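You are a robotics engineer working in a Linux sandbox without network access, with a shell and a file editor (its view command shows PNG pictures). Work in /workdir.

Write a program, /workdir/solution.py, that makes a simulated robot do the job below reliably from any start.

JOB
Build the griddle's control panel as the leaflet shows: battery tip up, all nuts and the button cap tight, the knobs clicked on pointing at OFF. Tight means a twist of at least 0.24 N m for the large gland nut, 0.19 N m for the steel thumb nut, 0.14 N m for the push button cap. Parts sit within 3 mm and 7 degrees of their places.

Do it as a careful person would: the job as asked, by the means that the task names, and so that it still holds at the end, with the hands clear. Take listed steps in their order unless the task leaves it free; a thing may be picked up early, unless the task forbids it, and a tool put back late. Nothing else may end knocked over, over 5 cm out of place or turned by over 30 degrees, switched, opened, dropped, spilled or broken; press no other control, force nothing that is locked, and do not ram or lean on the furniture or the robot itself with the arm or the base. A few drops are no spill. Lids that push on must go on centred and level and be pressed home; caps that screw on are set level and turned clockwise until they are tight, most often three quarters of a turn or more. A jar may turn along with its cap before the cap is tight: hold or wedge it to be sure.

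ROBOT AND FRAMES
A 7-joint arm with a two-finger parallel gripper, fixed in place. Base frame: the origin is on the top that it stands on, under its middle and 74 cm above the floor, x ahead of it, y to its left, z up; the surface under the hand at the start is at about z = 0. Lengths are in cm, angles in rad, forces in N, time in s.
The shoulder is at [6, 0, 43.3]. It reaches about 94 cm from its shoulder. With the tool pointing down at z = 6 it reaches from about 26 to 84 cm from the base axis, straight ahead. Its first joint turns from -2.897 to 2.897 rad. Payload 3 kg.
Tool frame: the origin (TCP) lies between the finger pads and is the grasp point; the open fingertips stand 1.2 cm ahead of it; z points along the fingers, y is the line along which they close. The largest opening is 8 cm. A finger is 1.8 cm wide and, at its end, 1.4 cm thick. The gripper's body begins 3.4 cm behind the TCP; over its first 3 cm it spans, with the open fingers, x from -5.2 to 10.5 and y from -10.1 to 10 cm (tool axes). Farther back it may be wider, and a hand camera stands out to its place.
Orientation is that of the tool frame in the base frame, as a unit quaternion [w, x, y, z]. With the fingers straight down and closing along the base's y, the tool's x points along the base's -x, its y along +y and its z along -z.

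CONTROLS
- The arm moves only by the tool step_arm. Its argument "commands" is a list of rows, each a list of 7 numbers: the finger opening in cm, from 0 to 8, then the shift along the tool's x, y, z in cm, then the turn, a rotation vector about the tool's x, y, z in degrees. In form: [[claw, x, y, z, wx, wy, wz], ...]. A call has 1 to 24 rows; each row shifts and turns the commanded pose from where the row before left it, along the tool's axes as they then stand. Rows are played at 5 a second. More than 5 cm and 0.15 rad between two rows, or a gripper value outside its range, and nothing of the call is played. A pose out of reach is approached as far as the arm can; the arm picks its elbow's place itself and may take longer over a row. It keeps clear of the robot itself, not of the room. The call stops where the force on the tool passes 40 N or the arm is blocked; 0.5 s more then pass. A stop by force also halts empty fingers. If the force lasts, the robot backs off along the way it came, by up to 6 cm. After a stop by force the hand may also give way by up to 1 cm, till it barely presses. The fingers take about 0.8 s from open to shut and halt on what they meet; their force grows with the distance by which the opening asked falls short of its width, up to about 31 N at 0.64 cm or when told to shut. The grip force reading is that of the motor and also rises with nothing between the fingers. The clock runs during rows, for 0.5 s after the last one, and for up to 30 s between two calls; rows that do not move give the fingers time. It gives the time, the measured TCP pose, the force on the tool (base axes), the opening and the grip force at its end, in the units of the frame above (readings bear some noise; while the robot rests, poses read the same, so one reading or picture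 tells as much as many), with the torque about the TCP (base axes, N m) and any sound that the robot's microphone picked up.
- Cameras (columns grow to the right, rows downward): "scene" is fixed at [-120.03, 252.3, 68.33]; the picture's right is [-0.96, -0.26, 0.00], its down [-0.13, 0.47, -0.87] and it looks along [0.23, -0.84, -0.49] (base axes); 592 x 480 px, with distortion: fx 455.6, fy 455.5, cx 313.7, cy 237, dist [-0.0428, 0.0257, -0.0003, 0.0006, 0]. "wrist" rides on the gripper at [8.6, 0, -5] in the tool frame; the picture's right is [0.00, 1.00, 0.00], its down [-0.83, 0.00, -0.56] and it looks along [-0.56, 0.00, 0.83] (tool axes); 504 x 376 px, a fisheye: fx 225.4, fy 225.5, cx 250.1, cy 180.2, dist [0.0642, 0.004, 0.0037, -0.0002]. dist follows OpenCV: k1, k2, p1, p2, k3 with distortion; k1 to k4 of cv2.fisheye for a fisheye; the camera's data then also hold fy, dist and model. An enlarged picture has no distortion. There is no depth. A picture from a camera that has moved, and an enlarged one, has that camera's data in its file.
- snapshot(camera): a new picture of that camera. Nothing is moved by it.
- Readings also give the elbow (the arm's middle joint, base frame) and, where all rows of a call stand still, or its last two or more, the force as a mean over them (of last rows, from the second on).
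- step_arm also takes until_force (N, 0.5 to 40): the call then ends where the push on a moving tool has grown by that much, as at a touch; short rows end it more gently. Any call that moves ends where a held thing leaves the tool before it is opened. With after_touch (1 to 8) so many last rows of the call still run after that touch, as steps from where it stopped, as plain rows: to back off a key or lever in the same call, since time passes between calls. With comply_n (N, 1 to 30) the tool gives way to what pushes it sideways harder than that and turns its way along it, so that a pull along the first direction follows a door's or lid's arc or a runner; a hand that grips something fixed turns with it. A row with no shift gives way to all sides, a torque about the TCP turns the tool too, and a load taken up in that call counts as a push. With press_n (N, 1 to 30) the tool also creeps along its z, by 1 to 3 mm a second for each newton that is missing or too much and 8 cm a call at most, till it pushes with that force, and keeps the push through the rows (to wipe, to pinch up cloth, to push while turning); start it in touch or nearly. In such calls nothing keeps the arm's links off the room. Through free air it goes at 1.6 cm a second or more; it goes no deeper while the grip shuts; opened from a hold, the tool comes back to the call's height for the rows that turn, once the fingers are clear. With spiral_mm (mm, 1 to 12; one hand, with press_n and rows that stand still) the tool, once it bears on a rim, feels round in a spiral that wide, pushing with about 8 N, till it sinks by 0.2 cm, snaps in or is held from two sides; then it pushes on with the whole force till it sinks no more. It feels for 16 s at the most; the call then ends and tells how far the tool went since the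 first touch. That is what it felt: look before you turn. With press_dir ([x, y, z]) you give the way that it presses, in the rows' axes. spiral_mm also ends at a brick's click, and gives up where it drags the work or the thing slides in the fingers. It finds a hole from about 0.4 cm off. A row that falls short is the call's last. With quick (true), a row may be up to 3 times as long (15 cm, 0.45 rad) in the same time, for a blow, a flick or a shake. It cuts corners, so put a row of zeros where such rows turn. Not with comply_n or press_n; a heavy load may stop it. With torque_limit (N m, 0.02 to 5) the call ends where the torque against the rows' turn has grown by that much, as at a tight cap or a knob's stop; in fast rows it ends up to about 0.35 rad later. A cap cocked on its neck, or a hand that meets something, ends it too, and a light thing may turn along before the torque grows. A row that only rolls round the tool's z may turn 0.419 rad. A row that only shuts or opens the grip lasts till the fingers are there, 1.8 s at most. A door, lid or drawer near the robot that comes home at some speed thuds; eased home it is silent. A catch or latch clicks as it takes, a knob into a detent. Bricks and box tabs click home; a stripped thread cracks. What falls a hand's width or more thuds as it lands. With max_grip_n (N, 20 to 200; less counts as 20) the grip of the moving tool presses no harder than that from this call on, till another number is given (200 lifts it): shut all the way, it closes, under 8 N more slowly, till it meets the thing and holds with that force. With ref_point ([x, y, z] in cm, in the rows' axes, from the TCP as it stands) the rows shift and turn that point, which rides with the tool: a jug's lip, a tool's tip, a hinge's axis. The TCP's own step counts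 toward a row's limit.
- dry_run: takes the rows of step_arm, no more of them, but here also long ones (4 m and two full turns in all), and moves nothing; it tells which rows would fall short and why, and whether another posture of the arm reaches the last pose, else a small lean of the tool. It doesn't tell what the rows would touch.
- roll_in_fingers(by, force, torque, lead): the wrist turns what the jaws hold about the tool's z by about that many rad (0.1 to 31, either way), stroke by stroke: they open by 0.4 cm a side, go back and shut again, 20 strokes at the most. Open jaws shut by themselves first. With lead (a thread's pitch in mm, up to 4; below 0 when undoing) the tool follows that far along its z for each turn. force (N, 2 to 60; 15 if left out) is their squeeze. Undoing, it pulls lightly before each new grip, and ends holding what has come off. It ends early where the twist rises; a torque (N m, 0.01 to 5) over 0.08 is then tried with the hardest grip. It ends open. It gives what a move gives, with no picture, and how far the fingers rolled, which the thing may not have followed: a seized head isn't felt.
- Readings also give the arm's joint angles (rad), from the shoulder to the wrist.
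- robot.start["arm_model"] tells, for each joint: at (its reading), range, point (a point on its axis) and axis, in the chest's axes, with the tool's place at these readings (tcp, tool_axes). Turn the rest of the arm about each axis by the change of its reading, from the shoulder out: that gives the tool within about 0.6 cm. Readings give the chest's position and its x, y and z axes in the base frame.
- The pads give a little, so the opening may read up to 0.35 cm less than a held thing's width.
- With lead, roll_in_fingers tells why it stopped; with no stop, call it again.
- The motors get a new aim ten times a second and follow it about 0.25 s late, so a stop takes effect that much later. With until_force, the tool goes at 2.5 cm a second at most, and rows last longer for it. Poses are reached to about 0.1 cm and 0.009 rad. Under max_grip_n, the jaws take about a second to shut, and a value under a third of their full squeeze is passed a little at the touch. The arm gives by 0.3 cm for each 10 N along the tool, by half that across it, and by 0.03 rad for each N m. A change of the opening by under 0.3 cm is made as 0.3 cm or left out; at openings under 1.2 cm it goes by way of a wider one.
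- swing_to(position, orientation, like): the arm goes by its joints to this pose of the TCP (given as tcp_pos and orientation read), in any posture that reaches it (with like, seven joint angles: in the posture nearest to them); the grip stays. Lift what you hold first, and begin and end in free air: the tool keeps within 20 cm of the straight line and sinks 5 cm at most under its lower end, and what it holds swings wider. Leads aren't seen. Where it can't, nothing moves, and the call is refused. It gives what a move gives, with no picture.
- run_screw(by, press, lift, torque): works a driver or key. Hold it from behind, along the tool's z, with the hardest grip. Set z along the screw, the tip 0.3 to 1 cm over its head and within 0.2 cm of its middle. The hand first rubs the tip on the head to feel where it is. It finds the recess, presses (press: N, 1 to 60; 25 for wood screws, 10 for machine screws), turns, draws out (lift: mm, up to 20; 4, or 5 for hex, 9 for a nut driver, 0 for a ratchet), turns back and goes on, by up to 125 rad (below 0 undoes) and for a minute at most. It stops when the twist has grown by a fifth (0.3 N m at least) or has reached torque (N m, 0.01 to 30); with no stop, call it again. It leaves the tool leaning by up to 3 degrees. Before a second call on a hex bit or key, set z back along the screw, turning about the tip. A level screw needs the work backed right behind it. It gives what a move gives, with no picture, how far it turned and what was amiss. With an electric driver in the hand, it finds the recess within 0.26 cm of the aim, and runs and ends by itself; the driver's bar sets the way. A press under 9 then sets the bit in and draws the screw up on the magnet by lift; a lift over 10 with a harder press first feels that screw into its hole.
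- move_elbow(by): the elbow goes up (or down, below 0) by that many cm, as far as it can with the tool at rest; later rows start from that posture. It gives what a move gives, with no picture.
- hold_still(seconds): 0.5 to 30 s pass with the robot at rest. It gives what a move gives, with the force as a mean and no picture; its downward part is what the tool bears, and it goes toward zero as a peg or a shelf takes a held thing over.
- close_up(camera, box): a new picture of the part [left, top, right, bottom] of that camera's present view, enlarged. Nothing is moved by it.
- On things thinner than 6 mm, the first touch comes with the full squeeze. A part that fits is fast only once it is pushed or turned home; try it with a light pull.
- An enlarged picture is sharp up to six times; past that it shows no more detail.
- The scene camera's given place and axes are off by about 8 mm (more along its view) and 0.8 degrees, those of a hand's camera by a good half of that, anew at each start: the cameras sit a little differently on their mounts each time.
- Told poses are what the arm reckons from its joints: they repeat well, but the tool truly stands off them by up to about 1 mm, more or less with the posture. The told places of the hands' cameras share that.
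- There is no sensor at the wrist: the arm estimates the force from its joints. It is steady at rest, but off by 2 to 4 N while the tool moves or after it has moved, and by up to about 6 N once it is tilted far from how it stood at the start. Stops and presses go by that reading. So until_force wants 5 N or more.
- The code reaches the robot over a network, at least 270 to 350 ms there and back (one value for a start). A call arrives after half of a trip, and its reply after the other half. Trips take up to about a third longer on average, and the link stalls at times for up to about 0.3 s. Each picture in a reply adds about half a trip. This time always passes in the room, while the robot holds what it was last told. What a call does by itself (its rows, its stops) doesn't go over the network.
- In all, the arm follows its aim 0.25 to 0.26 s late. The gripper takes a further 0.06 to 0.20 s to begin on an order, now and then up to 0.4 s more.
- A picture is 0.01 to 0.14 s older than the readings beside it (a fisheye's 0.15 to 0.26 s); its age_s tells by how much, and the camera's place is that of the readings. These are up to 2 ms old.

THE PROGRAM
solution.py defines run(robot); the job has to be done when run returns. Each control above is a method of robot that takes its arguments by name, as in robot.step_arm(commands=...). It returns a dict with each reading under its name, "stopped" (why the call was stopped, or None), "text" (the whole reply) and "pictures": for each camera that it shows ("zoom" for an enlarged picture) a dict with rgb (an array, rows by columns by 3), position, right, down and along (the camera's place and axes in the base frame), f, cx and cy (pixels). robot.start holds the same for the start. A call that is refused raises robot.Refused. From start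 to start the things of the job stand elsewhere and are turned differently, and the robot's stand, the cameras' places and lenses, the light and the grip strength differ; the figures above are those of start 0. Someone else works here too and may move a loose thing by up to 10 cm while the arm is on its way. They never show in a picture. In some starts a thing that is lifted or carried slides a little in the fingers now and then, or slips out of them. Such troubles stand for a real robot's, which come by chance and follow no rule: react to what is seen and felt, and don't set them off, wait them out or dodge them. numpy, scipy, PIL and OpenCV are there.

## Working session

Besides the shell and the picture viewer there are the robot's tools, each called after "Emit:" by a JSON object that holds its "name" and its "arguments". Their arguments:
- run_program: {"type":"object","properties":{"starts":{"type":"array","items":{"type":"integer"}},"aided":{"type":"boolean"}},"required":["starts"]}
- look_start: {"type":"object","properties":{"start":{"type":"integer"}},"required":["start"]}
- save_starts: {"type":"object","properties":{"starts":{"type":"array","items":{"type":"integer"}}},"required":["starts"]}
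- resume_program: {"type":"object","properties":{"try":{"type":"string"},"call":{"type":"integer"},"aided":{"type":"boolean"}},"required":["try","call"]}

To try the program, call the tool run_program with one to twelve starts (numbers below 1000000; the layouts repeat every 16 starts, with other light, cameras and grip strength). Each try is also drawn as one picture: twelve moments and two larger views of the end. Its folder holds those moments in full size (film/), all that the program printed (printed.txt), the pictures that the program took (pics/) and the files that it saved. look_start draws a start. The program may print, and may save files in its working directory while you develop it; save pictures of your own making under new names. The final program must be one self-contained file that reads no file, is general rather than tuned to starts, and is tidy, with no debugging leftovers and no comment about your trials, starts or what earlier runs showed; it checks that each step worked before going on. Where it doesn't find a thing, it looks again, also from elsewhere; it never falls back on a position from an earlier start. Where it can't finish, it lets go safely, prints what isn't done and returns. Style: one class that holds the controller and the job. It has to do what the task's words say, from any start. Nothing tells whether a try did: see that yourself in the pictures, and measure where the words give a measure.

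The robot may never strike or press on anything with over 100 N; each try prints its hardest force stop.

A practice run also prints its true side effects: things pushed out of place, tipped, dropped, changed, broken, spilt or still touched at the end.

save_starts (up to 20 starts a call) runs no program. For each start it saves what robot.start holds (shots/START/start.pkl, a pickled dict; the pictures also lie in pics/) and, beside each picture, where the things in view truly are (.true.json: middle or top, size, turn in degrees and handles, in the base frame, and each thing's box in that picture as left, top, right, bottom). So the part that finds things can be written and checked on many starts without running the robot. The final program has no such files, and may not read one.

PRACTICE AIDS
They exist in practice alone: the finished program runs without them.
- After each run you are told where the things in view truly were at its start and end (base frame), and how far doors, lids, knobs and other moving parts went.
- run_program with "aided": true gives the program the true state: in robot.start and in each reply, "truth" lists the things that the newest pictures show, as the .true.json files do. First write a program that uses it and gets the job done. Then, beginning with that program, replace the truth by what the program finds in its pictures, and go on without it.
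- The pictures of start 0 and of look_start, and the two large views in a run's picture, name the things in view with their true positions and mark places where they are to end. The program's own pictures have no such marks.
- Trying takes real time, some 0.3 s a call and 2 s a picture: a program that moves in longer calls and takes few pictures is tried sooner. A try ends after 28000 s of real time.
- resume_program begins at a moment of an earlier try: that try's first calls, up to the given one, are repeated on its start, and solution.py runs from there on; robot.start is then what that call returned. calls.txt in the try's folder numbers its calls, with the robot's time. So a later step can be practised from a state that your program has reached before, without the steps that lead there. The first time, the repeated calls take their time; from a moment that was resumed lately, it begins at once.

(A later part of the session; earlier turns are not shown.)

View /workdir/m.png

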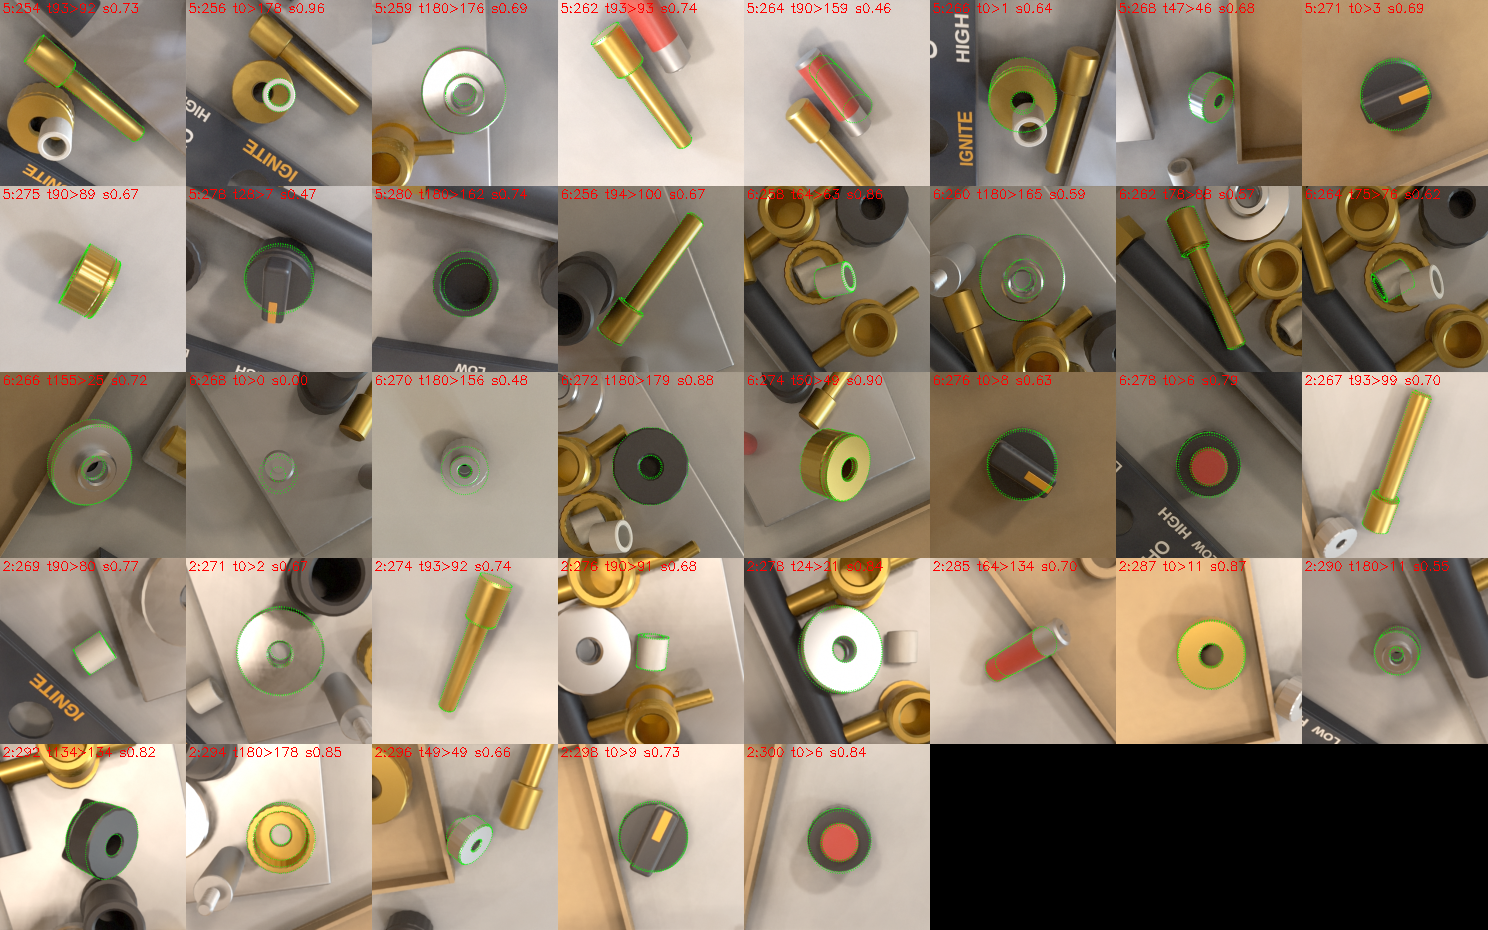

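```bash
cd /workdir; ls; wc -l src/*.py dev/*.py build.py; cat build.py; cat src/a_head.py src/a_shapes.py src/a_steps.py src/b_class.py
```

```text
build.py
dev
lay.py
m.png
m2.png
m3.png
o1.txt
o2.txt
pics
runs
shots
solution.py
src
start0
t.py
t2.py
   101 src/a_head.py
    71 src/a_shapes.py
    68 src/a_steps.py
    17 src/b_class.py
   254 src/c_motion.py
   219 src/d_vision.py
    89 src/e_world.py
   257 src/f_look.py
    67 src/f_search.py
   402 src/g_hand.py
   106 src/h_job.py
     4 src/z_run.py
   107 dev/base.py
    18 dev/data.py
    47 dev/drop.py
    15 dev/e1.py
    12 dev/e2.py
    26 dev/e3.py
    23 dev/e4.py
    31 dev/e5.py
     6 dev/e6.py
    33 dev/e7.py
    29 dev/fall.py
     7 dev/full.py
   116 dev/harness.py
    17 dev/kin.py
    17 dev/mont.py
    23 dev/off.py
    16 dev/ov.py
    94 dev/plan.py
    14 dev/playall.py
    20 dev/st.py
     7 dev/stub.py
    79 dev/survey_main.py
    23 dev/top.py
    45 dev/vis0.py
    70 dev/vis1.py
    11 build.py
  2561 total
"""build.py final | build.py MAIN.py [run_dir call]"""
import sys,glob,base64,zlib,re
src=''.join(open(f).read() for f in sorted(glob.glob('/workdir/src/[a-y]_*.py')))
if sys.argv[1]=='final':
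    out=src+open('/workdir/src/z_run.py').read()
else:
    res=None
    if len(sys.argv)>2: res=(int(sys.argv[3]),base64.b64encode(zlib.compress(open('/workdir/runs/%s/c%03d.pkl'%(sys.argv[2],int(sys.argv[3])),'rb').read())).decode())
    T="survey check_panel check_spot take line_up look_at_held look_at_place insert feel_round tighten resists click go_to_turn slide_fascia look_at_fitted put_down try_step check_fascia stand_up finish".split()
    out=src+'\nRESUME=%r\nTRACED=%r\n'%(res,T)+open('/workdir/dev/harness.py').read()+open(sys.argv[1]).read()
open('/workdir/solution.py','w').write(out); compile(out,'solution.py','exec'); print(len(out.splitlines()),'lines')
"""Builds the griddle's control panel with one arm and its wrist camera.

Lengths are in cm, angles in rad, forces in N and torques in N m. A pose is a pair of
position and rotation matrix in the base frame.
"""
from collections import namedtuple
from functools import lru_cache
from itertools import product

import cv2
import numpy as np
from scipy.optimize import least_squares
from scipy.spatial.transform import Rotation

UP = np.array([0.0, 0.0, 1.0])
FLAT = np.array([1.0, 1.0, 0.0])
LEVEL = np.eye(3)

# The arm, with all joints at zero: shoulder, then the steps to elbow, wrist and TCP.
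SHOULDER = np.array([6.0, 0.0, 43.3])
UPPER_ARM = np.array([8.25, 0.0, 31.6])
FOREARM = np.array([-8.25, 0.0, 38.4])
WRIST_TO_TCP = np.array([-8.8, 0.0, 20.7])
FINGER_TIP = 1.2
SHUT = 0.4

# A solid is an upright box with rounded sides (a cylinder where it is all rounding).
Solid = namedtuple("Solid", "centre half radius axes", defaults=(0.0, LEVEL))
STAND = (
    Solid((-5.0, 4.35, 8.35), (19.9, 17.7, 2.0)),
    Solid((0.0, 0.0, 3.0), (0.0, 0.0, 4.0), 13.0),
    Solid((6.0, 0.0, 30.0), (0.0, 0.0, 20.0), 10.2),
)
TABLE = Solid((0.0, 0.0, -50.0), (200.0, 200.0, 50.0))
CLUTTER_TOP = 8.8
CLUTTER = Solid((0.0, 0.0, 0.0), (200.0, 200.0, CLUTTER_TOP))


def rot_z(angle):
    c, s = np.cos(angle), np.sin(angle)
    o = np.zeros_like(c)
    return np.stack([c, -s, o, s, c, o, o, o, o + 1], -1).reshape(np.shape(angle) + (3, 3))


def rot_y(angle):
    c, s = np.cos(angle), np.sin(angle)
    o = np.zeros_like(c)
    return np.stack([c, o, s, o, o + 1, o, -s, o, c], -1).reshape(np.shape(angle) + (3, 3))


def tool_down(yaw, lean=0.0):
    """Tool axes with the fingers down, the camera looking towards yaw; lean lowers it."""
    return rot_z(yaw) @ rot_y(np.pi - lean)


def unit(v):
    return v / (np.linalg.norm(v, axis=-1, keepdims=True) + 1e-12)


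def wrap(angle):
    return (angle + np.pi) % (2 * np.pi) - np.pi


def box_points(low, high, step):
    """Points on the surface of a box."""
    axes = [np.linspace(a, b, int(np.ceil((b - a) / step)) + 1) for a, b in zip(low, high)]
    points = np.stack(np.meshgrid(*axes), -1).reshape(-1, 3)
    return points[np.any(np.isclose(points, low) | np.isclose(points, high), axis=1)]


def distance_to(solid, points):
    """Signed distance of points from a solid."""
    d = np.abs((points - solid.centre) @ solid.axes) - solid.half
    side = np.hypot(np.maximum(d[..., 0], 0), np.maximum(d[..., 1], 0)) - solid.radius
    side = side + np.minimum(np.maximum(d[..., 0], d[..., 1]), 0)
    return (np.hypot(np.maximum(side, 0), np.maximum(d[..., 2], 0))
            + np.minimum(np.maximum(side, d[..., 2]), 0))


def grid(reach, step):
    """Offsets on a regular grid, within a reach along each axis."""
    axes = [np.arange(-int(r / step), int(r / step) + 1) * step for r in reach]
    return np.stack(np.meshgrid(*axes), -1).reshape(-1, 3)


def heading(vector):
    return np.arctan2(vector[1], vector[0])


def turned_by(rotation_vector):
    return Rotation.from_rotvec(rotation_vector).as_matrix()


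def cylinder(foot, radius, height, axes=LEVEL):
    return Solid(foot + axes[:, 2] * height / 2, (0.0, 0.0, height / 2), radius, axes)


def block(thing, low, high):
    """A box given by its corners in the frame of a thing."""
    low, high = np.array(low, float), np.array(high, float)
    return Solid(thing.pos + thing.rot @ (low + high) / 2, (high - low) / 2, 0.0, thing.rot)


# A shape is what the camera looks for: turned profiles at (x, y), and straight edges.
# A profile lists (radius, height) corners and runs round the material.
# What lies under its floor, or behind the profiles of its cover, does not show.
Shape = namedtuple("Shape", "turned edges floor cover", defaults=((), -np.inf, ()))


def lathe(*profile):
    return Shape(((0.0, 0.0, profile),))


def placed(shape, x, y=0.0, z=0.0):
    """The turned profiles of a shape, shifted."""
    return tuple((a + x, b + y, tuple((r, h + z) for r, h in profile))
                 for a, b, profile in shape.turned)


def lifted(edges, z):
    return tuple(tuple((x, y, h + z) for x, y, h in edge) for edge in edges)


def frame(x0, x1, y0, y1, z0, z1=None):
    """The edges of a rectangle that rises from z0 at y0 to z1 at y1."""
    z1 = z0 if z1 is None else z1
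    corners = ((x0, y0, z0), (x1, y0, z0), (x1, y1, z1), (x0, y1, z1))
    return tuple(zip(corners, corners[1:] + corners[:1]))


SPINDLE = lathe((0, 0), (0.77, 0), (0.77, 1.92), (0.7, 2.0), (0.5, 2.0), (0.5, 7.28), (0.39, 7.4),
                (0, 7.4))
BUSH = lathe((0.53, 0), (0.78, 0), (0.78, 1.56), (0.75, 1.6), (0.56, 1.6), (0.53, 1.56))
GLAND_NUT = lathe((1.36, 0), (1.69, 0), (1.69, 1.5), (1.66, 1.74), (1.6, 1.8), (0.6, 1.8),
                  (0.54, 1.74), (0.54, 1.5), (1.36, 1.5))
BATTERY = lathe((0, 0), (0.71, 0), (0.71, 3.6), (0.71, 4.8), (0.6, 4.9), (0.27, 4.9), (0.27, 5.05),
                (0, 5.05))
THUMB_NUT = lathe((0.33, 0), (0.7, 0), (0.7, 0.6), (1.185, 0.6), (1.185, 1.45), (1.135, 1.5),
                  (0.38, 1.5), (0.33, 1.45))
CAP = lathe((1.25, 0), (1.58, 0), (1.58, 1.5), (1.56, 1.8), (1.46, 1.9), (0.9, 1.9), (0.9, 2.3),
            (0.8, 2.4), (0, 2.4), (0, 1.5), (1.25, 1.5))
BEZEL = lathe((0.56, 0), (0.95, 0), (0.95, 0.7), (2.18, 0.7), (2.18, 1.42), (2.1, 1.5),
              (0.65, 1.5), (0.56, 1.42))
KNOB = lathe((0.55, 0), (1.8, 0), (1.8, 1.3), (1.76, 1.55), (1.67, 1.65), (0, 1.65), (0, 1.25),
             (0.55, 1.25))
POINTER = Shape((), frame(-1.6, -0.2, -0.2, 0.2, 2.78))

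VALVE = lathe((0, 1.2), (1.5, 1.2), (1.5, 1.75), (1.27, 1.8), (1.32, 3.6), (1.32, 4.48), (1.2, 4.6),
              (0.93, 4.6), (0.83, 4.5), (0.83, 1.8), (0, 1.8))
TUBE = lathe((0, 1.2), (1.5, 1.2), (1.5, 3.15), (1.2, 3.2), (1.2, 7.5), (1.1, 7.6), (0.86, 7.6),
             (0.76, 7.5), (0.76, 3.0), (0, 3.0))
POST = lathe((0, 1.2), (0.8, 1.2), (0.8, 6.35), (0.75, 6.4), (0.3, 6.4), (0.3, 7.85), (0.18, 8.0),
             (0, 8.0))
HOLDER = lathe((0.82, 0.4), (1.2, 0.4), (1.2, 1.6), (0.82, 1.6))

# Places along the manifold's x axis, which points away from the igniter.
IGNITER, VALVES, POSTS = -7.8, (0.0, 7.2), (-13.5, 13.5)
MANIFOLD = Shape(
    placed(TUBE, IGNITER) + placed(VALVE, VALVES[0]) + placed(VALVE, VALVES[1])
    + placed(POST, POSTS[0]) + placed(POST, POSTS[1]),
    frame(-15.7, 15.7, -5.4, 5.8, 1.2) + frame(-3.95, 13.1, 3.55, 5.25, 2.4))
FASCIA = Shape(
    tuple((x, 0.0, ((r, 1.4),)) for x, r in (
        (IGNITER, 1.28), (VALVES[0], 1.08), (VALVES[1], 1.08), (POSTS[0], 0.38), (POSTS[1], 0.38))),
    frame(-15.15, 15.15, -2.8, 2.8, 1.4))
TRAY = Shape((), frame(-10.9, 10.9, -13.4, 13.4, 1.4) + frame(-10.6, 10.6, -13.1, 13.1, 1.4))
LEAFLET = Shape((), frame(-21.0, 21.0, 0.0, 15.4, 0.8, 26.5))

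View = namedtuple("View", "rgb log pos axes focal centre dist tool_pos tool_rot width fields")
Sighting = namedtuple("Sighting", "pos rot score")
FAINT_EDGE = 0.04
STANDING = (0.5, 0.5, 0, 0, 0, 0)

# A tint is a range that brightness, redness or blueness keeps to at a (radius, height) on a
# part. They are logarithms, taken against the trays' cardboard.
Tint = namedtuple("Tint", "radius height channel low high")
BRIGHT, RED, BLUE = range(3)

# A part has a radius where it is held, and heights of the TCP over its foot to hold it at. Its
# tints show where it stands upright, its hues however it lies. Fallen, it is held at its waist.
Part = namedtuple("Part", "name shape radius height grips waist least_score tints hues")
SPINDLE_PART = Part("valve spindle", SPINDLE, 0.5, 7.4, (6.4,), 4.9, 0.35,
                    (Tint(0.2, 5.5, BLUE, -9, -0.2),),
                    (Tint(0.3, 1.0, BLUE, -9, 0.0), Tint(0.3, 6.0, BLUE, -9, 0.0)))
BUSH_PART = Part("seal bush", BUSH, 0.78, 1.6, (2.2, 2.45), 0.9, 0.5,
                 (Tint(0.66, 1.6, BRIGHT, 0.1, 9), Tint(0.66, 1.6, BLUE, 0.17, 9)),
                 (Tint(0.6, 0.8, BRIGHT, -0.6, 9), Tint(0.6, 0.8, BLUE, 0.1, 9)))
GLAND_PART = Part("gland nut", GLAND_NUT, 1.68, 1.8, (2.25, 2.6), 0.9, 0.68,
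                  (Tint(1.1, 1.8, BLUE, -9, 0.18), Tint(0.2, 1.8, BRIGHT, -9, -0.3)),
                  (Tint(1.3, 0.9, BLUE, -9, 0.1),))
BATTERY_PART = Part("battery", BATTERY, 0.71, 5.05, (4.6,), 3.6, 0.33,
                    (Tint(0.7, 2.4, RED, 0.25, 9),), (Tint(0.4, 0.8, RED, 0.25, 9),))
THUMB_PART = Part("thumb nut", THUMB_NUT, 1.17, 1.5, (1.6, 2.3), 1.05, 0.72,
                  (Tint(0.75, 1.5, BLUE, 0.15, 9),), (Tint(0.9, 1.05, BLUE, 0.05, 9),))
CAP_PART = Part("button cap", CAP, 1.58, 2.4, (1.8, 2.3), 0.9, 0.58,
                (Tint(0.5, 2.4, RED, 0.4, 9), Tint(1.25, 1.9, BLUE, 0.1, 9)),
                (Tint(1.3, 0.9, BRIGHT, -9, -0.2),))
BEZEL_PART = Part("bezel", BEZEL, 2.16, 1.5, (2.0, 2.3), 1.1, 0.55,
                  (Tint(1.4, 1.5, BLUE, 0.1, 9),), (Tint(1.6, 1.1, BLUE, 0.05, 9),))
KNOB_PART = Part("knob", KNOB, 1.79, 2.8, (1.7, 2.3), 0.8, 0.45,
                 (Tint(1.3, 1.65, BRIGHT, -9, -0.2), Tint(1.3, 1.65, BLUE, 0.1, 9)),
                 (Tint(1.4, 0.8, BRIGHT, -9, -0.2), Tint(0.4, 2.2, BRIGHT, -9, -0.2)))
FASCIA_PART = Part("fascia", FASCIA, 2.8, 1.4, (1.45, 1.7, 1.95), 0.7, 0.5, (), ())
TRAY_PARTS = ((GLAND_PART, BUSH_PART, SPINDLE_PART, BATTERY_PART),
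              (CAP_PART, BEZEL_PART, THUMB_PART, KNOB_PART))
KEYED = (FASCIA_PART, KNOB_PART)

# Groups of (leans, shifts off the part's middle) for the hand, the plainest first.
GRASPS = (((0.0,), (0.0,)), ((0.0,), (-0.25, 0.25)), ((-0.17, 0.17), (0.0,)),
          ((-0.35, 0.35), (0.0,)), ((-0.55, -0.75), (0.0,)))
FASCIA_GRASPS = (((0.0,), (0.0, -1.5, 1.5, -3.0, 3.0)),)
VIEWPOINTS = ((0.0, 0.0, 0.0), (9.0, 4.0, 0.0), (-4.0, -9.0, 0.0), (-7.0, 7.0, 0.0))

# A step puts a part on the manifold at x. Its foot meets the panel at the height mouth, cannot
# fall off any more under the height caught, and is home at the height seat. A part with a
# torque is screwed there.
Step = namedtuple("Step", "part x mouth caught seat torque", defaults=(0.0,))
FASCIA_TOP = 6.68
PITCH = 0.14
STEPS = (
    *(Step(SPINDLE_PART, x, 4.6, 3.0, 1.8) for x in VALVES),
    *(Step(BUSH_PART, x, 9.2, 5.0, 3.8) for x in VALVES),
    *(Step(GLAND_PART, x, 7.7, 4.85, 4.0, 0.24) for x in VALVES),
    Step(BATTERY_PART, IGNITER, 7.6, 5.5, 3.2),
    Step(FASCIA_PART, 0.0, 8.0, 5.7, FASCIA_TOP - 1.4),
    *(Step(THUMB_PART, x, 8.0, 7.7, 6.7, 0.19) for x in POSTS),
    Step(CAP_PART, IGNITER, 8.0, 7.47, 6.9, 0.14),
    *(Step(BEZEL_PART, x, 9.2, 7.0, 6.17) for x in VALVES),
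    *(Step(KNOB_PART, x, 9.2, 8.6, 7.95) for x in VALVES),
)

Loose = namedtuple("Loose", "part pos rot")


class Failure(Exception):
    """A step cannot be finished."""


class Slip(Exception):
    """The held part has left the fingers."""


class PanelBuilder:
    """The arm's controller and the job."""

    def __init__(self, robot):
        self.robot = robot
        self.limits = np.array(robot.start["arm_model"]["range"], float)
        self.claw = 8.0
        self.held, self.snapped = None, False
        self.note(robot.start)
        self.lens = self.view_from(robot.start["pictures"]["wrist"])
        self.mount_error, self.cardboard = np.zeros(6), np.zeros(3)
        self.panel = self.leaflet = self.wall = None
        self.trays, self.loose, self.done, self.slips = [], [], [], []
        self.panel_top = 8.0
        self.dice, self.variety = np.random.default_rng(0), 0.0
```

```bash
cd /workdir; cat src/c_motion.py src/d_vision.py
```

```text
    # ------------------------------------------------------------------ kinematics

    @staticmethod
    def forward(q):
        """TCP, tool axes, elbow and wrist for joint angles (last axis)."""
        upper = rot_z(q[..., 0]) @ rot_y(q[..., 1]) @ rot_z(q[..., 2])
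        fore = upper @ rot_y(q[..., 3])
        hand = fore @ rot_z(q[..., 4]) @ rot_y(q[..., 5])
        elbow = SHOULDER + upper @ UPPER_ARM
        wrist = elbow + fore @ FOREARM
        return wrist + hand @ WRIST_TO_TCP, hand @ rot_z(q[..., 6]), elbow, wrist

    def postures(self, pos, rot):
        """The elbow-up joint angles that reach a pose, sampled along the last joint."""
        q7 = np.linspace(*self.limits[6], 200)
        hand = rot @ rot_z(-q7)
        reach = pos - hand @ WRIST_TO_TCP - SHOULDER
        a, b = np.linalg.norm(UPPER_ARM), np.linalg.norm(FOREARM)
        kink = np.arctan2(UPPER_ARM[0], UPPER_ARM[2]) - np.arctan2(FOREARM[0], FOREARM[2])
        local = np.einsum("nji,nj->ni", hand, reach)
        with np.errstate(invalid="ignore"):
            q4 = np.arccos(((reach ** 2).sum(1) - a * a - b * b) / (2 * a * b)) + kink
            bent = rot_y(-q4) @ UPPER_ARM + FOREARM
            roll = np.arcsin(-local[:, 1] / bent[:, 0])
        found = []
        for q5 in (roll, wrap(np.pi - roll)):
            q6 = wrap(np.arctan2(bent[:, 0] * np.cos(q5), bent[:, 2])
                      - np.arctan2(local[:, 0], local[:, 2]))
            upper = hand @ rot_y(-q6) @ rot_z(-q5) @ rot_y(-q4)
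            for s in (1, -1):
                found.append(np.c_[np.arctan2(s * upper[:, 1, 2], s * upper[:, 0, 2]),
                                   s * np.arccos(np.clip(upper[:, 2, 2], -1, 1)),
                                   np.arctan2(s * upper[:, 2, 1], -s * upper[:, 2, 0]),
                                   q4, q5, q6, q7])
        q = np.vstack(found)
        return q[(self.joint_room(q) > 0) & (np.abs(q[:, 2]) < 1.5)]

    def joint_room(self, q):
        return np.minimum(q - self.limits[:, 0], self.limits[:, 1] - q).min(-1)

    def bearing_of(self, q):
        """Numbers that tell postures apart, also where the first and third joint are in line."""
        return np.c_[self.forward(q)[2] / 20.0, q[:, :1] + q[:, 2:3], q[:, 3:], 0.3 * q[:, :1]]

    def posture_for(self, poses, roll=0.0):
        """The cost and joint angles of the best posture to begin a run of poses in.

        The last joint is to have room for a roll.
        """
        first = self.postures(*poses[0])
        first = first[first[:, 6] + roll < self.limits[6, 1]]
        q, room, strain = first, self.joint_room(first), 0.0
        for pose in poses[1:]:
            options = self.postures(*pose)
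            if not len(options) or not len(first):
                return np.inf, None
            gaps = np.linalg.norm(self.bearing_of(q)[:, None] - self.bearing_of(options), axis=2)
            q, strain = options[gaps.argmin(1)], np.maximum(strain, gaps.min(1))
            room = np.minimum(room, self.joint_room(q))
        if not len(first):
            return np.inf, None
        cost = (6.0 * np.maximum(0.3 - room, 0) + 0.4 * np.abs(first[:, 2])
                + 2.0 * np.maximum(strain - 0.5, 0) + 0.2 * np.abs(first[:, 4])
                + 0.12 * np.linalg.norm(first - self.joints, axis=1))
        cost[(room < 0.04) | (strain > 1.2)] = np.inf
        return cost.min(), first[cost.argmin()]

    # ------------------------------------------------------------------ clearance

    @staticmethod
    def hand_boxes(width):
        """The pads, fingers, body and camera of the hand as boxes in tool axes."""
        h = width / 2
        return np.array([
            ((-0.9, h, -0.7), (0.9, h + 1.5, FINGER_TIP)),
            ((-0.9, -h - 1.5, -0.7), (0.9, -h, FINGER_TIP)),
            ((-1.05, h + 0.8, -3.4), (1.05, h + 2.7, -0.7)),
            ((-1.05, -h - 2.7, -3.4), (1.05, -h - 0.8, -0.7)),
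            ((-2.0, -10.3, -6.5), (2.0, 10.3, -3.4)), ((-3.0, -10.3, -11.0), (3.0, 10.3, -6.5)),
            ((-5.2, -1.6, -8.1), (-3.0, 1.6, -4.5)), ((7.6, -1.2, -8.3), (10.9, 1.2, -5.0)),
            ((3.0, -0.5, -9.8), (7.6, 0.5, -7.0))])

    def hand_points(self, width, step):
        """Points on the hand and the wrist, in tool axes."""
        turn = np.arange(0, 2 * np.pi, step / 4.5)
        wrist = [rot_z(turn) @ (4.5, 0.0, z) for z in (-11.0, -15.0, -21.0, -27.0)]
        return np.vstack([box_points(low, high, step) for low, high in self.hand_boxes(width)] + wrist)

    @staticmethod
    def clearance(pos, rot, points, solids):
        """The least distance between tool-fixed points and solids, for one pose or many."""
        world = np.asarray(pos)[..., None, :] + points @ np.swapaxes(rot, -1, -2)
        flat = world.reshape(-1, 3)
        middle = (flat.min(0) + flat.max(0)) / 2
        spread = np.linalg.norm(flat.max(0) - middle)
        least = np.full(world.shape[:-2], 3.0)
        for solid in solids:
            if distance_to(solid, middle) < spread + 3.0:
                least = np.minimum(least, distance_to(solid, world).min(-1))
        return least

    def air_rooms(self, pos, rot):
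        """How far the hand and its load keep from what is on the table, panel, stand and leaflet."""
        points = np.vstack([self.hand_points(self.width, 2.0), self.load_points()])
        panel = [block(self.panel, (-16.0, -3.5, 0), (16.0, 3.5, self.panel_top + 0.5))] if self.panel else []
        return np.array([self.clearance(pos, rot, points, solids)
                         for solids in ([CLUTTER], panel, STAND, self.leaflet_solids(2.2))])

    def air_room(self, pos, rot):
        return self.air_rooms(pos, rot).min(0)

    def joint_path(self, start, end):
        count = int(np.abs(end - start).max() / 0.06) + 3
        return start + np.linspace(0, 1, count)[:, None] * (end - start)

    def path_is_clear(self, start, end, margins):
        pos, rot, elbow, wrist = self.forward(self.joint_path(start, end))
        if pos[:, 2].min() < min(CLUTTER_TOP + FINGER_TIP, pos[0, 2] - 0.1, pos[-1, 2] - 0.1):
            return False
        if rot[:, 2, 2].max() > max(-0.9, rot[0, 2, 2], rot[-1, 2, 2]) + 0.2:
            return False
        arm = np.vstack([wrist, (2 * wrist + elbow) / 3])
        return (np.all(self.air_rooms(pos, rot).min(1) > margins)
                and all(distance_to(s, arm).min() > 9.0 for s in self.leaflet_solids(0.0)))

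    def routes(self, goal):
        """Clear ways to a posture as lists of postures, straight or by way of higher poses."""
        start = self.joints
        at_ends = self.air_rooms(*self.forward(np.array([start, goal]))[:2]).min(1)
        margins = np.minimum((0.3, 0.3, 0.8, 0.8), at_ends - 0.05)
        if self.path_is_clear(start, goal, margins):
            yield [goal]
        for rise in (3.0, 7.0, 13.0, 20.0):
            for shares in ((0.5,), (0.33, 0.67), (0.0, 0.25, 0.5, 0.75, 1.0)):
                for out in (0.0, -6.0, 6.0):
                    way = [self.raised(start, goal, s, rise, out) for s in shares] + [goal]
                    if all(self.path_is_clear(a, b, margins) for a, b in zip([start] + way, way)):
                        yield way

    def raised(self, start, goal, share, rise, out):
        """A posture part of the way from start to goal, with the TCP moved up and outwards."""
        q = start + share * (goal - start)
        ends, here = self.forward(np.array([start, goal]))[0], self.forward(q)[0]
        aim = here + out * unit((here - SHOULDER) * (1, 1, 0))
        aim[2] = (1 - share) * ends[0, 2] + share * ends[1, 2] + rise
        for _ in range(6):
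            pos = self.forward(q + np.vstack([np.zeros(7), 1e-4 * np.eye(7)]))[0]
            slope = (pos[1:] - pos[0]).T / 1e-4
            q = q + slope.T @ np.linalg.solve(slope @ slope.T + 20.0 * np.eye(3), aim - pos[0])
            q = np.clip(q, self.limits[:, 0] + 0.05, self.limits[:, 1] - 0.05)
        return q

    # ------------------------------------------------------------------ motion

    def note(self, reply):
        """Takes over the readings of a reply, and notices when the held part is gone."""
        w, x, y, z = reply["orientation"]
        self.pos = np.array(reply["tcp_pos"], float)
        self.joints = np.array(reply["joint angles"], float)
        self.rot = Rotation.from_quat([x, y, z, w]).as_matrix()
        self.width = float(reply["width"])
        self.force = np.array(reply["contact_force"], float)
        self.torque = np.array(reply["wrist_torque"], float)
        self.reply = reply
        self.snapped |= "snap" in str(reply.get("heard"))
        if self.held is not None and self.width < SHUT:
            self.held = None
            raise Slip
        return reply

    def rows(self, poses, step=4.0, turn=0.13):
        """The rows that lead in straight lines through the poses."""
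        rows, (pos, rot) = [], (self.pos, self.rot)
        for goal, goal_rot in poses:
            spin = Rotation.from_matrix(rot.T @ goal_rot).as_rotvec()
            count = int(max(1, np.ceil(np.linalg.norm(goal - pos) / step),
                            np.ceil(np.linalg.norm(spin) / turn)))
            for _ in range(count):
                shift = rot.T @ (goal - pos) / count
                rows.append([float(v) for v in (self.claw, *shift, *np.degrees(spin / count))])
                rot = rot @ Rotation.from_rotvec(spin / count).as_matrix()
            pos, rot = goal, goal_rot
        return rows

    def play(self, rows, **options):
        """Plays rows; tells whether they ran to their end."""
        for i in range(0, len(rows), 24):
            if self.note(self.robot.step_arm(commands=rows[i:i + 24], **options))["stopped"]:
                return False
        return True

    def move(self, pos, rot=None, step=4.0, **options):
        return self.play(self.rows([(pos, self.rot if rot is None else rot)], step), **options)

    def settle(self, pos, rot):
        """Goes to a pose and corrects what the motors leave over."""
        self.move(pos, rot)
        if np.linalg.norm(self.pos - pos) > 0.09:
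            self.move(pos, rot)

    def set_claw(self, width, **options):
        self.claw = float(np.clip(width, 0.0, 8.0))
        self.play([[self.claw, 0, 0, 0, 0, 0, 0]], **options)

    def can_reach(self, poses):
        reply = self.robot.dry_run(commands=self.rows(poses, step=60.0, turn=3.0))
        return not reply.get("would fall short")

    def swing(self, goal, depth=0):
        """Goes by the joints to a posture, in halves where the way bows out."""
        pos, rot, _, _ = self.forward(self.joint_path(self.joints, goal))
        bow = np.linalg.norm(np.cross(pos - pos[0], unit(pos[-1] - pos[0])), axis=1).max()
        if bow < 12.0 and pos[:, 2].min() > min(pos[0, 2], pos[-1, 2]) - 4.0:
            x, y, z, w = Rotation.from_matrix(rot[-1]).as_quat().tolist()
            try:
                self.note(self.robot.swing_to(position=pos[-1].tolist(), orientation=[w, x, y, z],
                                              like=goal.tolist()))
                return np.linalg.norm(self.pos - pos[-1]) < 1.0
            except self.robot.Refused:
                depth += 1
        return (depth < 4 and self.swing((self.joints + goal) / 2, depth + 1)
                and self.swing(goal, depth + 1))

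    def travel(self, goal):
        """Goes through free air to a posture; tells whether it got there."""
        for attempt in range(3):
            ways = self.routes(goal)
            for _ in range(attempt):
                next(ways, None)
            way = next(ways, None)
            if way is None:
                break
            if all(self.swing(q) for q in way):
                return True
        return False

    def go_to_best(self, options):
        """Goes to the first pose of the best of (cost, poses[, roll]) that the arm can follow.

        Gives that option's poses, or None. After mishaps, chance has a say in what is best.
        """
        options = [(cost + self.variety * self.dice.random(), *rest) for cost, *rest in options]
        ranked = []
        for cost, poses, *roll in sorted(options, key=lambda option: option[0]):
            if len(ranked) >= 4 and cost > sorted(r[0] for r in ranked)[3]:
                break
            extra, q = self.posture_for(poses, *roll)
            if np.isfinite(extra):
                ranked.append((cost + extra, q, poses))
        for _, q, poses in sorted(ranked, key=lambda option: option[0])[:6]:
            if self.travel(q) and (len(poses) == 1 or self.can_reach(poses[1:] + [(poses[0][0], poses[-1][1])])):
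                return poses
        return None


    # ------------------------------------------------------------------ pictures

    def view_from(self, picture):
        axes = np.array([picture["right"], picture["down"], picture["along"]], float).T
        rgb = np.asarray(picture["rgb"], np.float32)
        return View(rgb, np.log(rgb + 12.0), np.array(picture["position"], float),
                    Rotation.from_matrix(axes).as_matrix(),
                    np.array([picture["f"], picture.get("fy") or picture["f"]]),
                    np.array([picture["cx"], picture["cy"]]),
                    picture["dist"] if picture.get("model") == "fisheye" else None,
                    self.pos, self.rot, self.width, {})

    def camera(self, view):
        """The pose of the camera in a view, with what calibration found out about its mount."""
        return view.pos + view.axes @ self.mount_error[:3], view.axes @ turned_by(self.mount_error[3:])

    def project(self, view, points):
        eye, axes = self.camera(view)
        ray = (points - eye) @ axes
        if view.dist is None:
            return view.centre + view.focal * ray[..., :2] / np.maximum(ray[..., 2:], 0.01)
        radius = np.hypot(ray[..., :1], ray[..., 1:2]) + 1e-9
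        angle = np.minimum(np.arctan2(radius, ray[..., 2:]), 1.4)
        bent = angle * np.polyval([*view.dist[::-1], 1.0], angle ** 2)
        return view.centre + view.focal * ray[..., :2] * bent / radius

    def in_sight(self, view, points):
        """Which points are in the picture and not behind the hand."""
        pixels = self.project(view, points)
        seen = np.all((pixels > 2) & (pixels < np.array(view.rgb.shape[1::-1]) - 3), axis=-1)
        if view.dist is not None:
            seen &= np.linalg.norm(pixels - view.centre, axis=-1) < 1.1 * view.focal[0]
        eye = (self.camera(view)[0] - view.tool_pos) @ view.tool_rot
        ray = (points - view.tool_pos) @ view.tool_rot - eye + 1e-9
        for low, high in self.hand_boxes(view.width)[:5]:
            a, b = (low - eye) / ray, (high - eye) / ray
            enter, leave = np.minimum(a, b).max(-1), np.maximum(a, b).min(-1)
            seen &= (enter > leave) | (leave < 0) | (enter > 0.97)
        return seen

    @staticmethod
    def sample(image, pixels):
        flat = pixels.reshape(-1, 2).astype(np.float32)
        rows = np.pad(flat, ((0, 1000 - len(flat) % 1000), (0, 0))).reshape(-1, 1000, 2)
        values = cv2.remap(image, rows, None, cv2.INTER_LINEAR, borderMode=cv2.BORDER_REPLICATE)
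        depth = image.shape[2]
        return values.reshape(-1, depth)[:len(flat)].reshape(*pixels.shape[:-1], depth)

    @staticmethod
    def slopes(image, blur):
        smooth = cv2.GaussianBlur(image, (0, 0), blur)
        return [cv2.Sobel(smooth, -1, *order, scale=blur / 8) for order in ((1, 0), (0, 1))]

    def edge_field(self, image, blur):
        """For each pixel, the doubled direction of the edge there, as long as it is distinct."""
        gx, gy = self.slopes(image, blur)
        xx, yy, xy = (gx * gx).sum(-1), (gy * gy).sum(-1), (gx * gy).sum(-1)
        return np.dstack([xx - yy, 2 * xy]) / (xx + yy + FAINT_EDGE ** 2)[..., None]

    # ------------------------------------------------------------------ outlines

    @staticmethod
    @lru_cache(None)
    def material(profile):
        """A map of a profile's inside, 100 pixels to the cm."""
        inside = np.zeros((1400, 300), np.uint8)
        cv2.fillPoly(inside, [np.round((np.array(profile) + (0, 1)) * 100).astype(np.int32)], 1)
        return cv2.erode(inside, np.ones((3, 3))) > 0

    def outline(self, shape, eye, spacing):
        """Points and tangents on the edges of a shape that show from an eye in its frame."""
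        points, tangents = [], []
        for x, y, profile in shape.turned:
            away, facing = np.hypot(eye[0] - x, eye[1] - y), heading(eye - (x, y, 0))
            for (r, z), (next_r, next_z) in zip(profile, profile[1:] + profile[:1]):
                if r > 0:
                    turn = np.linspace(0, 2 * np.pi, int(2 * np.pi * r / spacing) + 3, endpoint=False)
                    points.append(rot_z(turn) @ (r, 0, z) + (x, y, 0))
                    tangents.append(rot_z(turn)[:, :, 1])
                if next_z - z > 0.25 and 0 < r < away:
                    side = np.linspace((r, 0, z), (next_r, 0, next_z), int((next_z - z) / spacing) + 3)
                    for turn in facing + np.array([1, -1]) * np.arccos(r / away):
                        points.append(side[1:-1] @ rot_z(turn).T + (x, y, 0))
                        tangents.append(np.tile(UP, (len(side) - 2, 1)))
        for start, end in shape.edges:
            along = np.subtract(end, start)
            points.append(np.linspace(start, end, int(np.linalg.norm(along) / spacing) + 3)[1:-1])
            tangents.append(np.tile(unit(along), (len(points[-1]), 1)))
        points, tangents = np.vstack(points), np.vstack(tangents)
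        rays = points[:, None] + unit(eye - points)[:, None] * (0.04 * 1.14 ** np.arange(42))[:, None]
        shown = points[:, 2] > shape.floor
        for x, y, profile in shape.turned + shape.cover:
            radius = np.minimum(np.hypot(rays[..., 0] - x, rays[..., 1] - y) * 100 + 0.5, 299)
            height = np.clip(rays[..., 2] * 100 + 100.5, 0, 1399)
            shown &= ~self.material(profile)[height.astype(int), radius.astype(int)].any(1)
        return points[shown], tangents[shown]

    def trace(self, view, shape, pos, rot, gap):
        """The outline of a thing in a view, a point every gap pixels: points and their normals."""
        eye = self.camera(view)[0]
        spacing = gap * np.linalg.norm(eye - pos) / view.focal[0]
        points, tangents = self.outline(shape, (eye - pos) @ rot, spacing)
        points, tangents = pos + points @ rot.T, tangents @ rot.T
        along = unit(self.project(view, points + 0.01 * tangents) - self.project(view, points))
        return points, along[:, ::-1] * (1, -1)

    def scores(self, views, shape, pos, rot, offsets, blur, gap=5.0, masked=True):
        """How well the pictures' edges follow a thing's outline, for each offset of the thing."""
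        total, share = np.zeros(len(offsets)), 0.0
        for view in views:
            if blur not in view.fields:
                view.fields[blur] = self.edge_field(view.log, blur)
            points, normals = self.trace(view, shape, pos, rot, gap)
            seen = self.in_sight(view, points) | (not masked)
            if not seen.any():
                continue
            x, y = normals[seen].T
            field = self.sample(view.fields[blur], self.project(view, points[seen] + offsets[:, None]))
            total += (field[..., 0] @ (x * x - y * y) + field[..., 1] @ (2 * x * y)) / len(seen)
            share += seen.mean()
        return total / max(share, 0.6)

    def score(self, views, shape, pos, rot):
        return self.scores(views, shape, pos, rot, np.zeros((1, 3)), 1.0, 2.5)[0]

    def nearest_edges(self, view, pixels, normals, reach):
        """How far along its normal each pixel lies from an edge, and how distinct that edge is."""
        if "slopes" not in view.fields:
            view.fields["slopes"] = self.slopes(view.log, 1.0)
        steps = np.arange(-reach - 0.25, reach + 0.3, 0.25)
        places = pixels[:, None] + steps[:, None] * normals[:, None]
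        gx, gy = (self.sample(slope, places) for slope in view.fields["slopes"])
        x, y = normals[:, None, :1], normals[:, None, 1:]
        across, along = np.linalg.norm(gx * x + gy * y, axis=-1), np.linalg.norm(gy * x - gx * y, axis=-1)
        peak = across[:, 1:-1]
        is_edge = (peak >= across[:, :-2]) & (peak > across[:, 2:]) & (peak > 2 * along[:, 1:-1])
        distinct = is_edge * peak / (peak + FAINT_EDGE)
        best = (distinct * np.exp(-0.5 * (steps[1:-1] / reach) ** 2)).argmax(1)
        return steps[1:-1][best], distinct[np.arange(len(best)), best]

    def fit(self, views, shape, pos, rot, slack):
        """Draws a thing's pose onto the edges; slack tells its freedom along and about its axes."""
        change = np.zeros(6)
        for reach in (3.0, 3.0, 2.5, 2.0, 2.0):
            here, axes = pos + rot @ change[:3], rot @ turned_by(change[3:])
            normal, pull, count = np.zeros((6, 6)), np.zeros(6), 0
            for view in views:
                points, normals = self.trace(view, shape, here, axes, 3.0)
                seen = self.in_sight(view, points)
                points, normals = points[seen], normals[seen]
                if not seen.any():
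                    continue
                pixels = self.project(view, points)
                miss, distinct = self.nearest_edges(view, pixels, normals, reach)
                moves = [*rot.T, *(np.cross(axis, points - here) for axis in rot.T)]
                slope = np.array([((self.project(view, points + 1e-3 * move) - pixels) * normals).sum(1)
                                  for move in moves]) / 1e-3
                weight = distinct ** 2 / (1 + (2.5 * miss / reach) ** 2)
                normal, pull = normal + slope * weight @ slope.T, pull + slope @ (weight * miss)
                count += len(points)
            prior = (1 + count / 60) / (np.array(slack) + 1e-6) ** 2
            change += np.linalg.solve(normal + np.diag(prior), pull - prior * change)
        pos, rot = pos + rot @ change[:3], rot @ turned_by(change[3:])
        return Sighting(pos, rot, self.score(views, shape, pos, rot))

    def locate(self, view, shape, pos, rot, reach, slack):
        """Finds a thing within a reach of where it is expected, along its own axes."""
        pixel = np.linalg.norm(self.camera(view)[0] - pos) / view.focal[0]
        blur = float(np.clip(round(max(reach) / pixel / 25), 2, 4))
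        for blur, reach in ((blur, reach), (1.0, np.minimum(reach, 2 * blur * pixel))):
            offsets = grid(reach, 1.3 * blur * pixel) @ rot.T
            pos = pos + offsets[self.scores([view], shape, pos, rot, offsets, blur).argmax()]
        return self.fit([view], shape, pos, rot, slack)

    def hunt(self, views, shape, middle, reach, yaws, cell=0.5):
        """The best pose for a large thing on the table, by its level edges."""
        points, tangents = self.outline(shape, np.array([0.0, 0.0, 500.0]), 1.0)
        level = np.abs(tangents[:, 2]) < 0.1
        points, tangents = points[level], tangents[level]
        margin, half = int(np.hypot(*points[:, :2].T).max() / cell) + 2, int(reach / cell)
        size = 2 * (margin + half) + 1
        plane = (grid((margin + half + 0.5, margin + half + 0.5, 0), 1) * cell + middle * FLAT)
        plane = plane.reshape(size, size, 3)
        fields = {}
        for z in np.unique(points[:, 2].round()):
            height = points[points[:, 2].round() == z, 2].mean()
            total, seen = np.zeros((size, size, 2), np.float32), np.zeros((size, size, 1), np.float32)
            for view in views:
                shown = self.in_sight(view, plane + height * UP)[..., None]
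                smooth = cv2.GaussianBlur(view.log, (0, 0), 0.8)
                top_view = self.sample(smooth, self.project(view, plane + height * UP))
                total, seen = total + shown * self.edge_field(top_view, 1.0), seen + shown
            fields[z] = np.moveaxis(total / np.maximum(seen, 1), 2, 0).copy()
        best, best_yaw = np.full((2 * half + 1,) * 2, -np.inf, np.float32), np.zeros((2 * half + 1,) * 2)
        for yaw in yaws:
            total = np.zeros_like(best)
            for point, tangent in zip(points @ rot_z(yaw).T, tangents @ rot_z(yaw).T):
                column, row = np.round(point[:2] / cell).astype(int) + margin
                field = fields[point[2].round()][:, row:row + len(best), column:column + len(best)]
                doubled = 2 * heading(tangent)
                total -= float(np.cos(doubled)) * field[0] + float(np.sin(doubled)) * field[1]
            best_yaw[total > best] = yaw
            best = np.maximum(best, total)
        found = []
        for _ in range(5):
            row, column = np.unravel_index(best.argmax(), best.shape)
            pos, rot = plane[row + margin, column + margin], rot_z(best_yaw[row, column])
            offsets = grid((2.5, 0, 0), 0.25) @ rot.T
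            pos = pos + offsets[self.scores(views, shape, pos, rot, offsets, 1.0).argmax()]
            found.append(self.fit(views, shape, pos, rot, (3, 3, 0, 0, 0, 0.2)))
            cv2.circle(best, (int(column), int(row)), 6, -np.inf, -1)
        return max(found, key=lambda sighting: sighting.score)

    def on_floor(self, place):
        """The point on the table, or on a tray's floor, under a place."""
        inside = any(np.all(np.abs((place - tray.pos) @ tray.rot)[:2] < (10.75, 13.25))
                     for tray in self.trays)
        return place * FLAT + (0.4 if inside else 0.0) * UP
```

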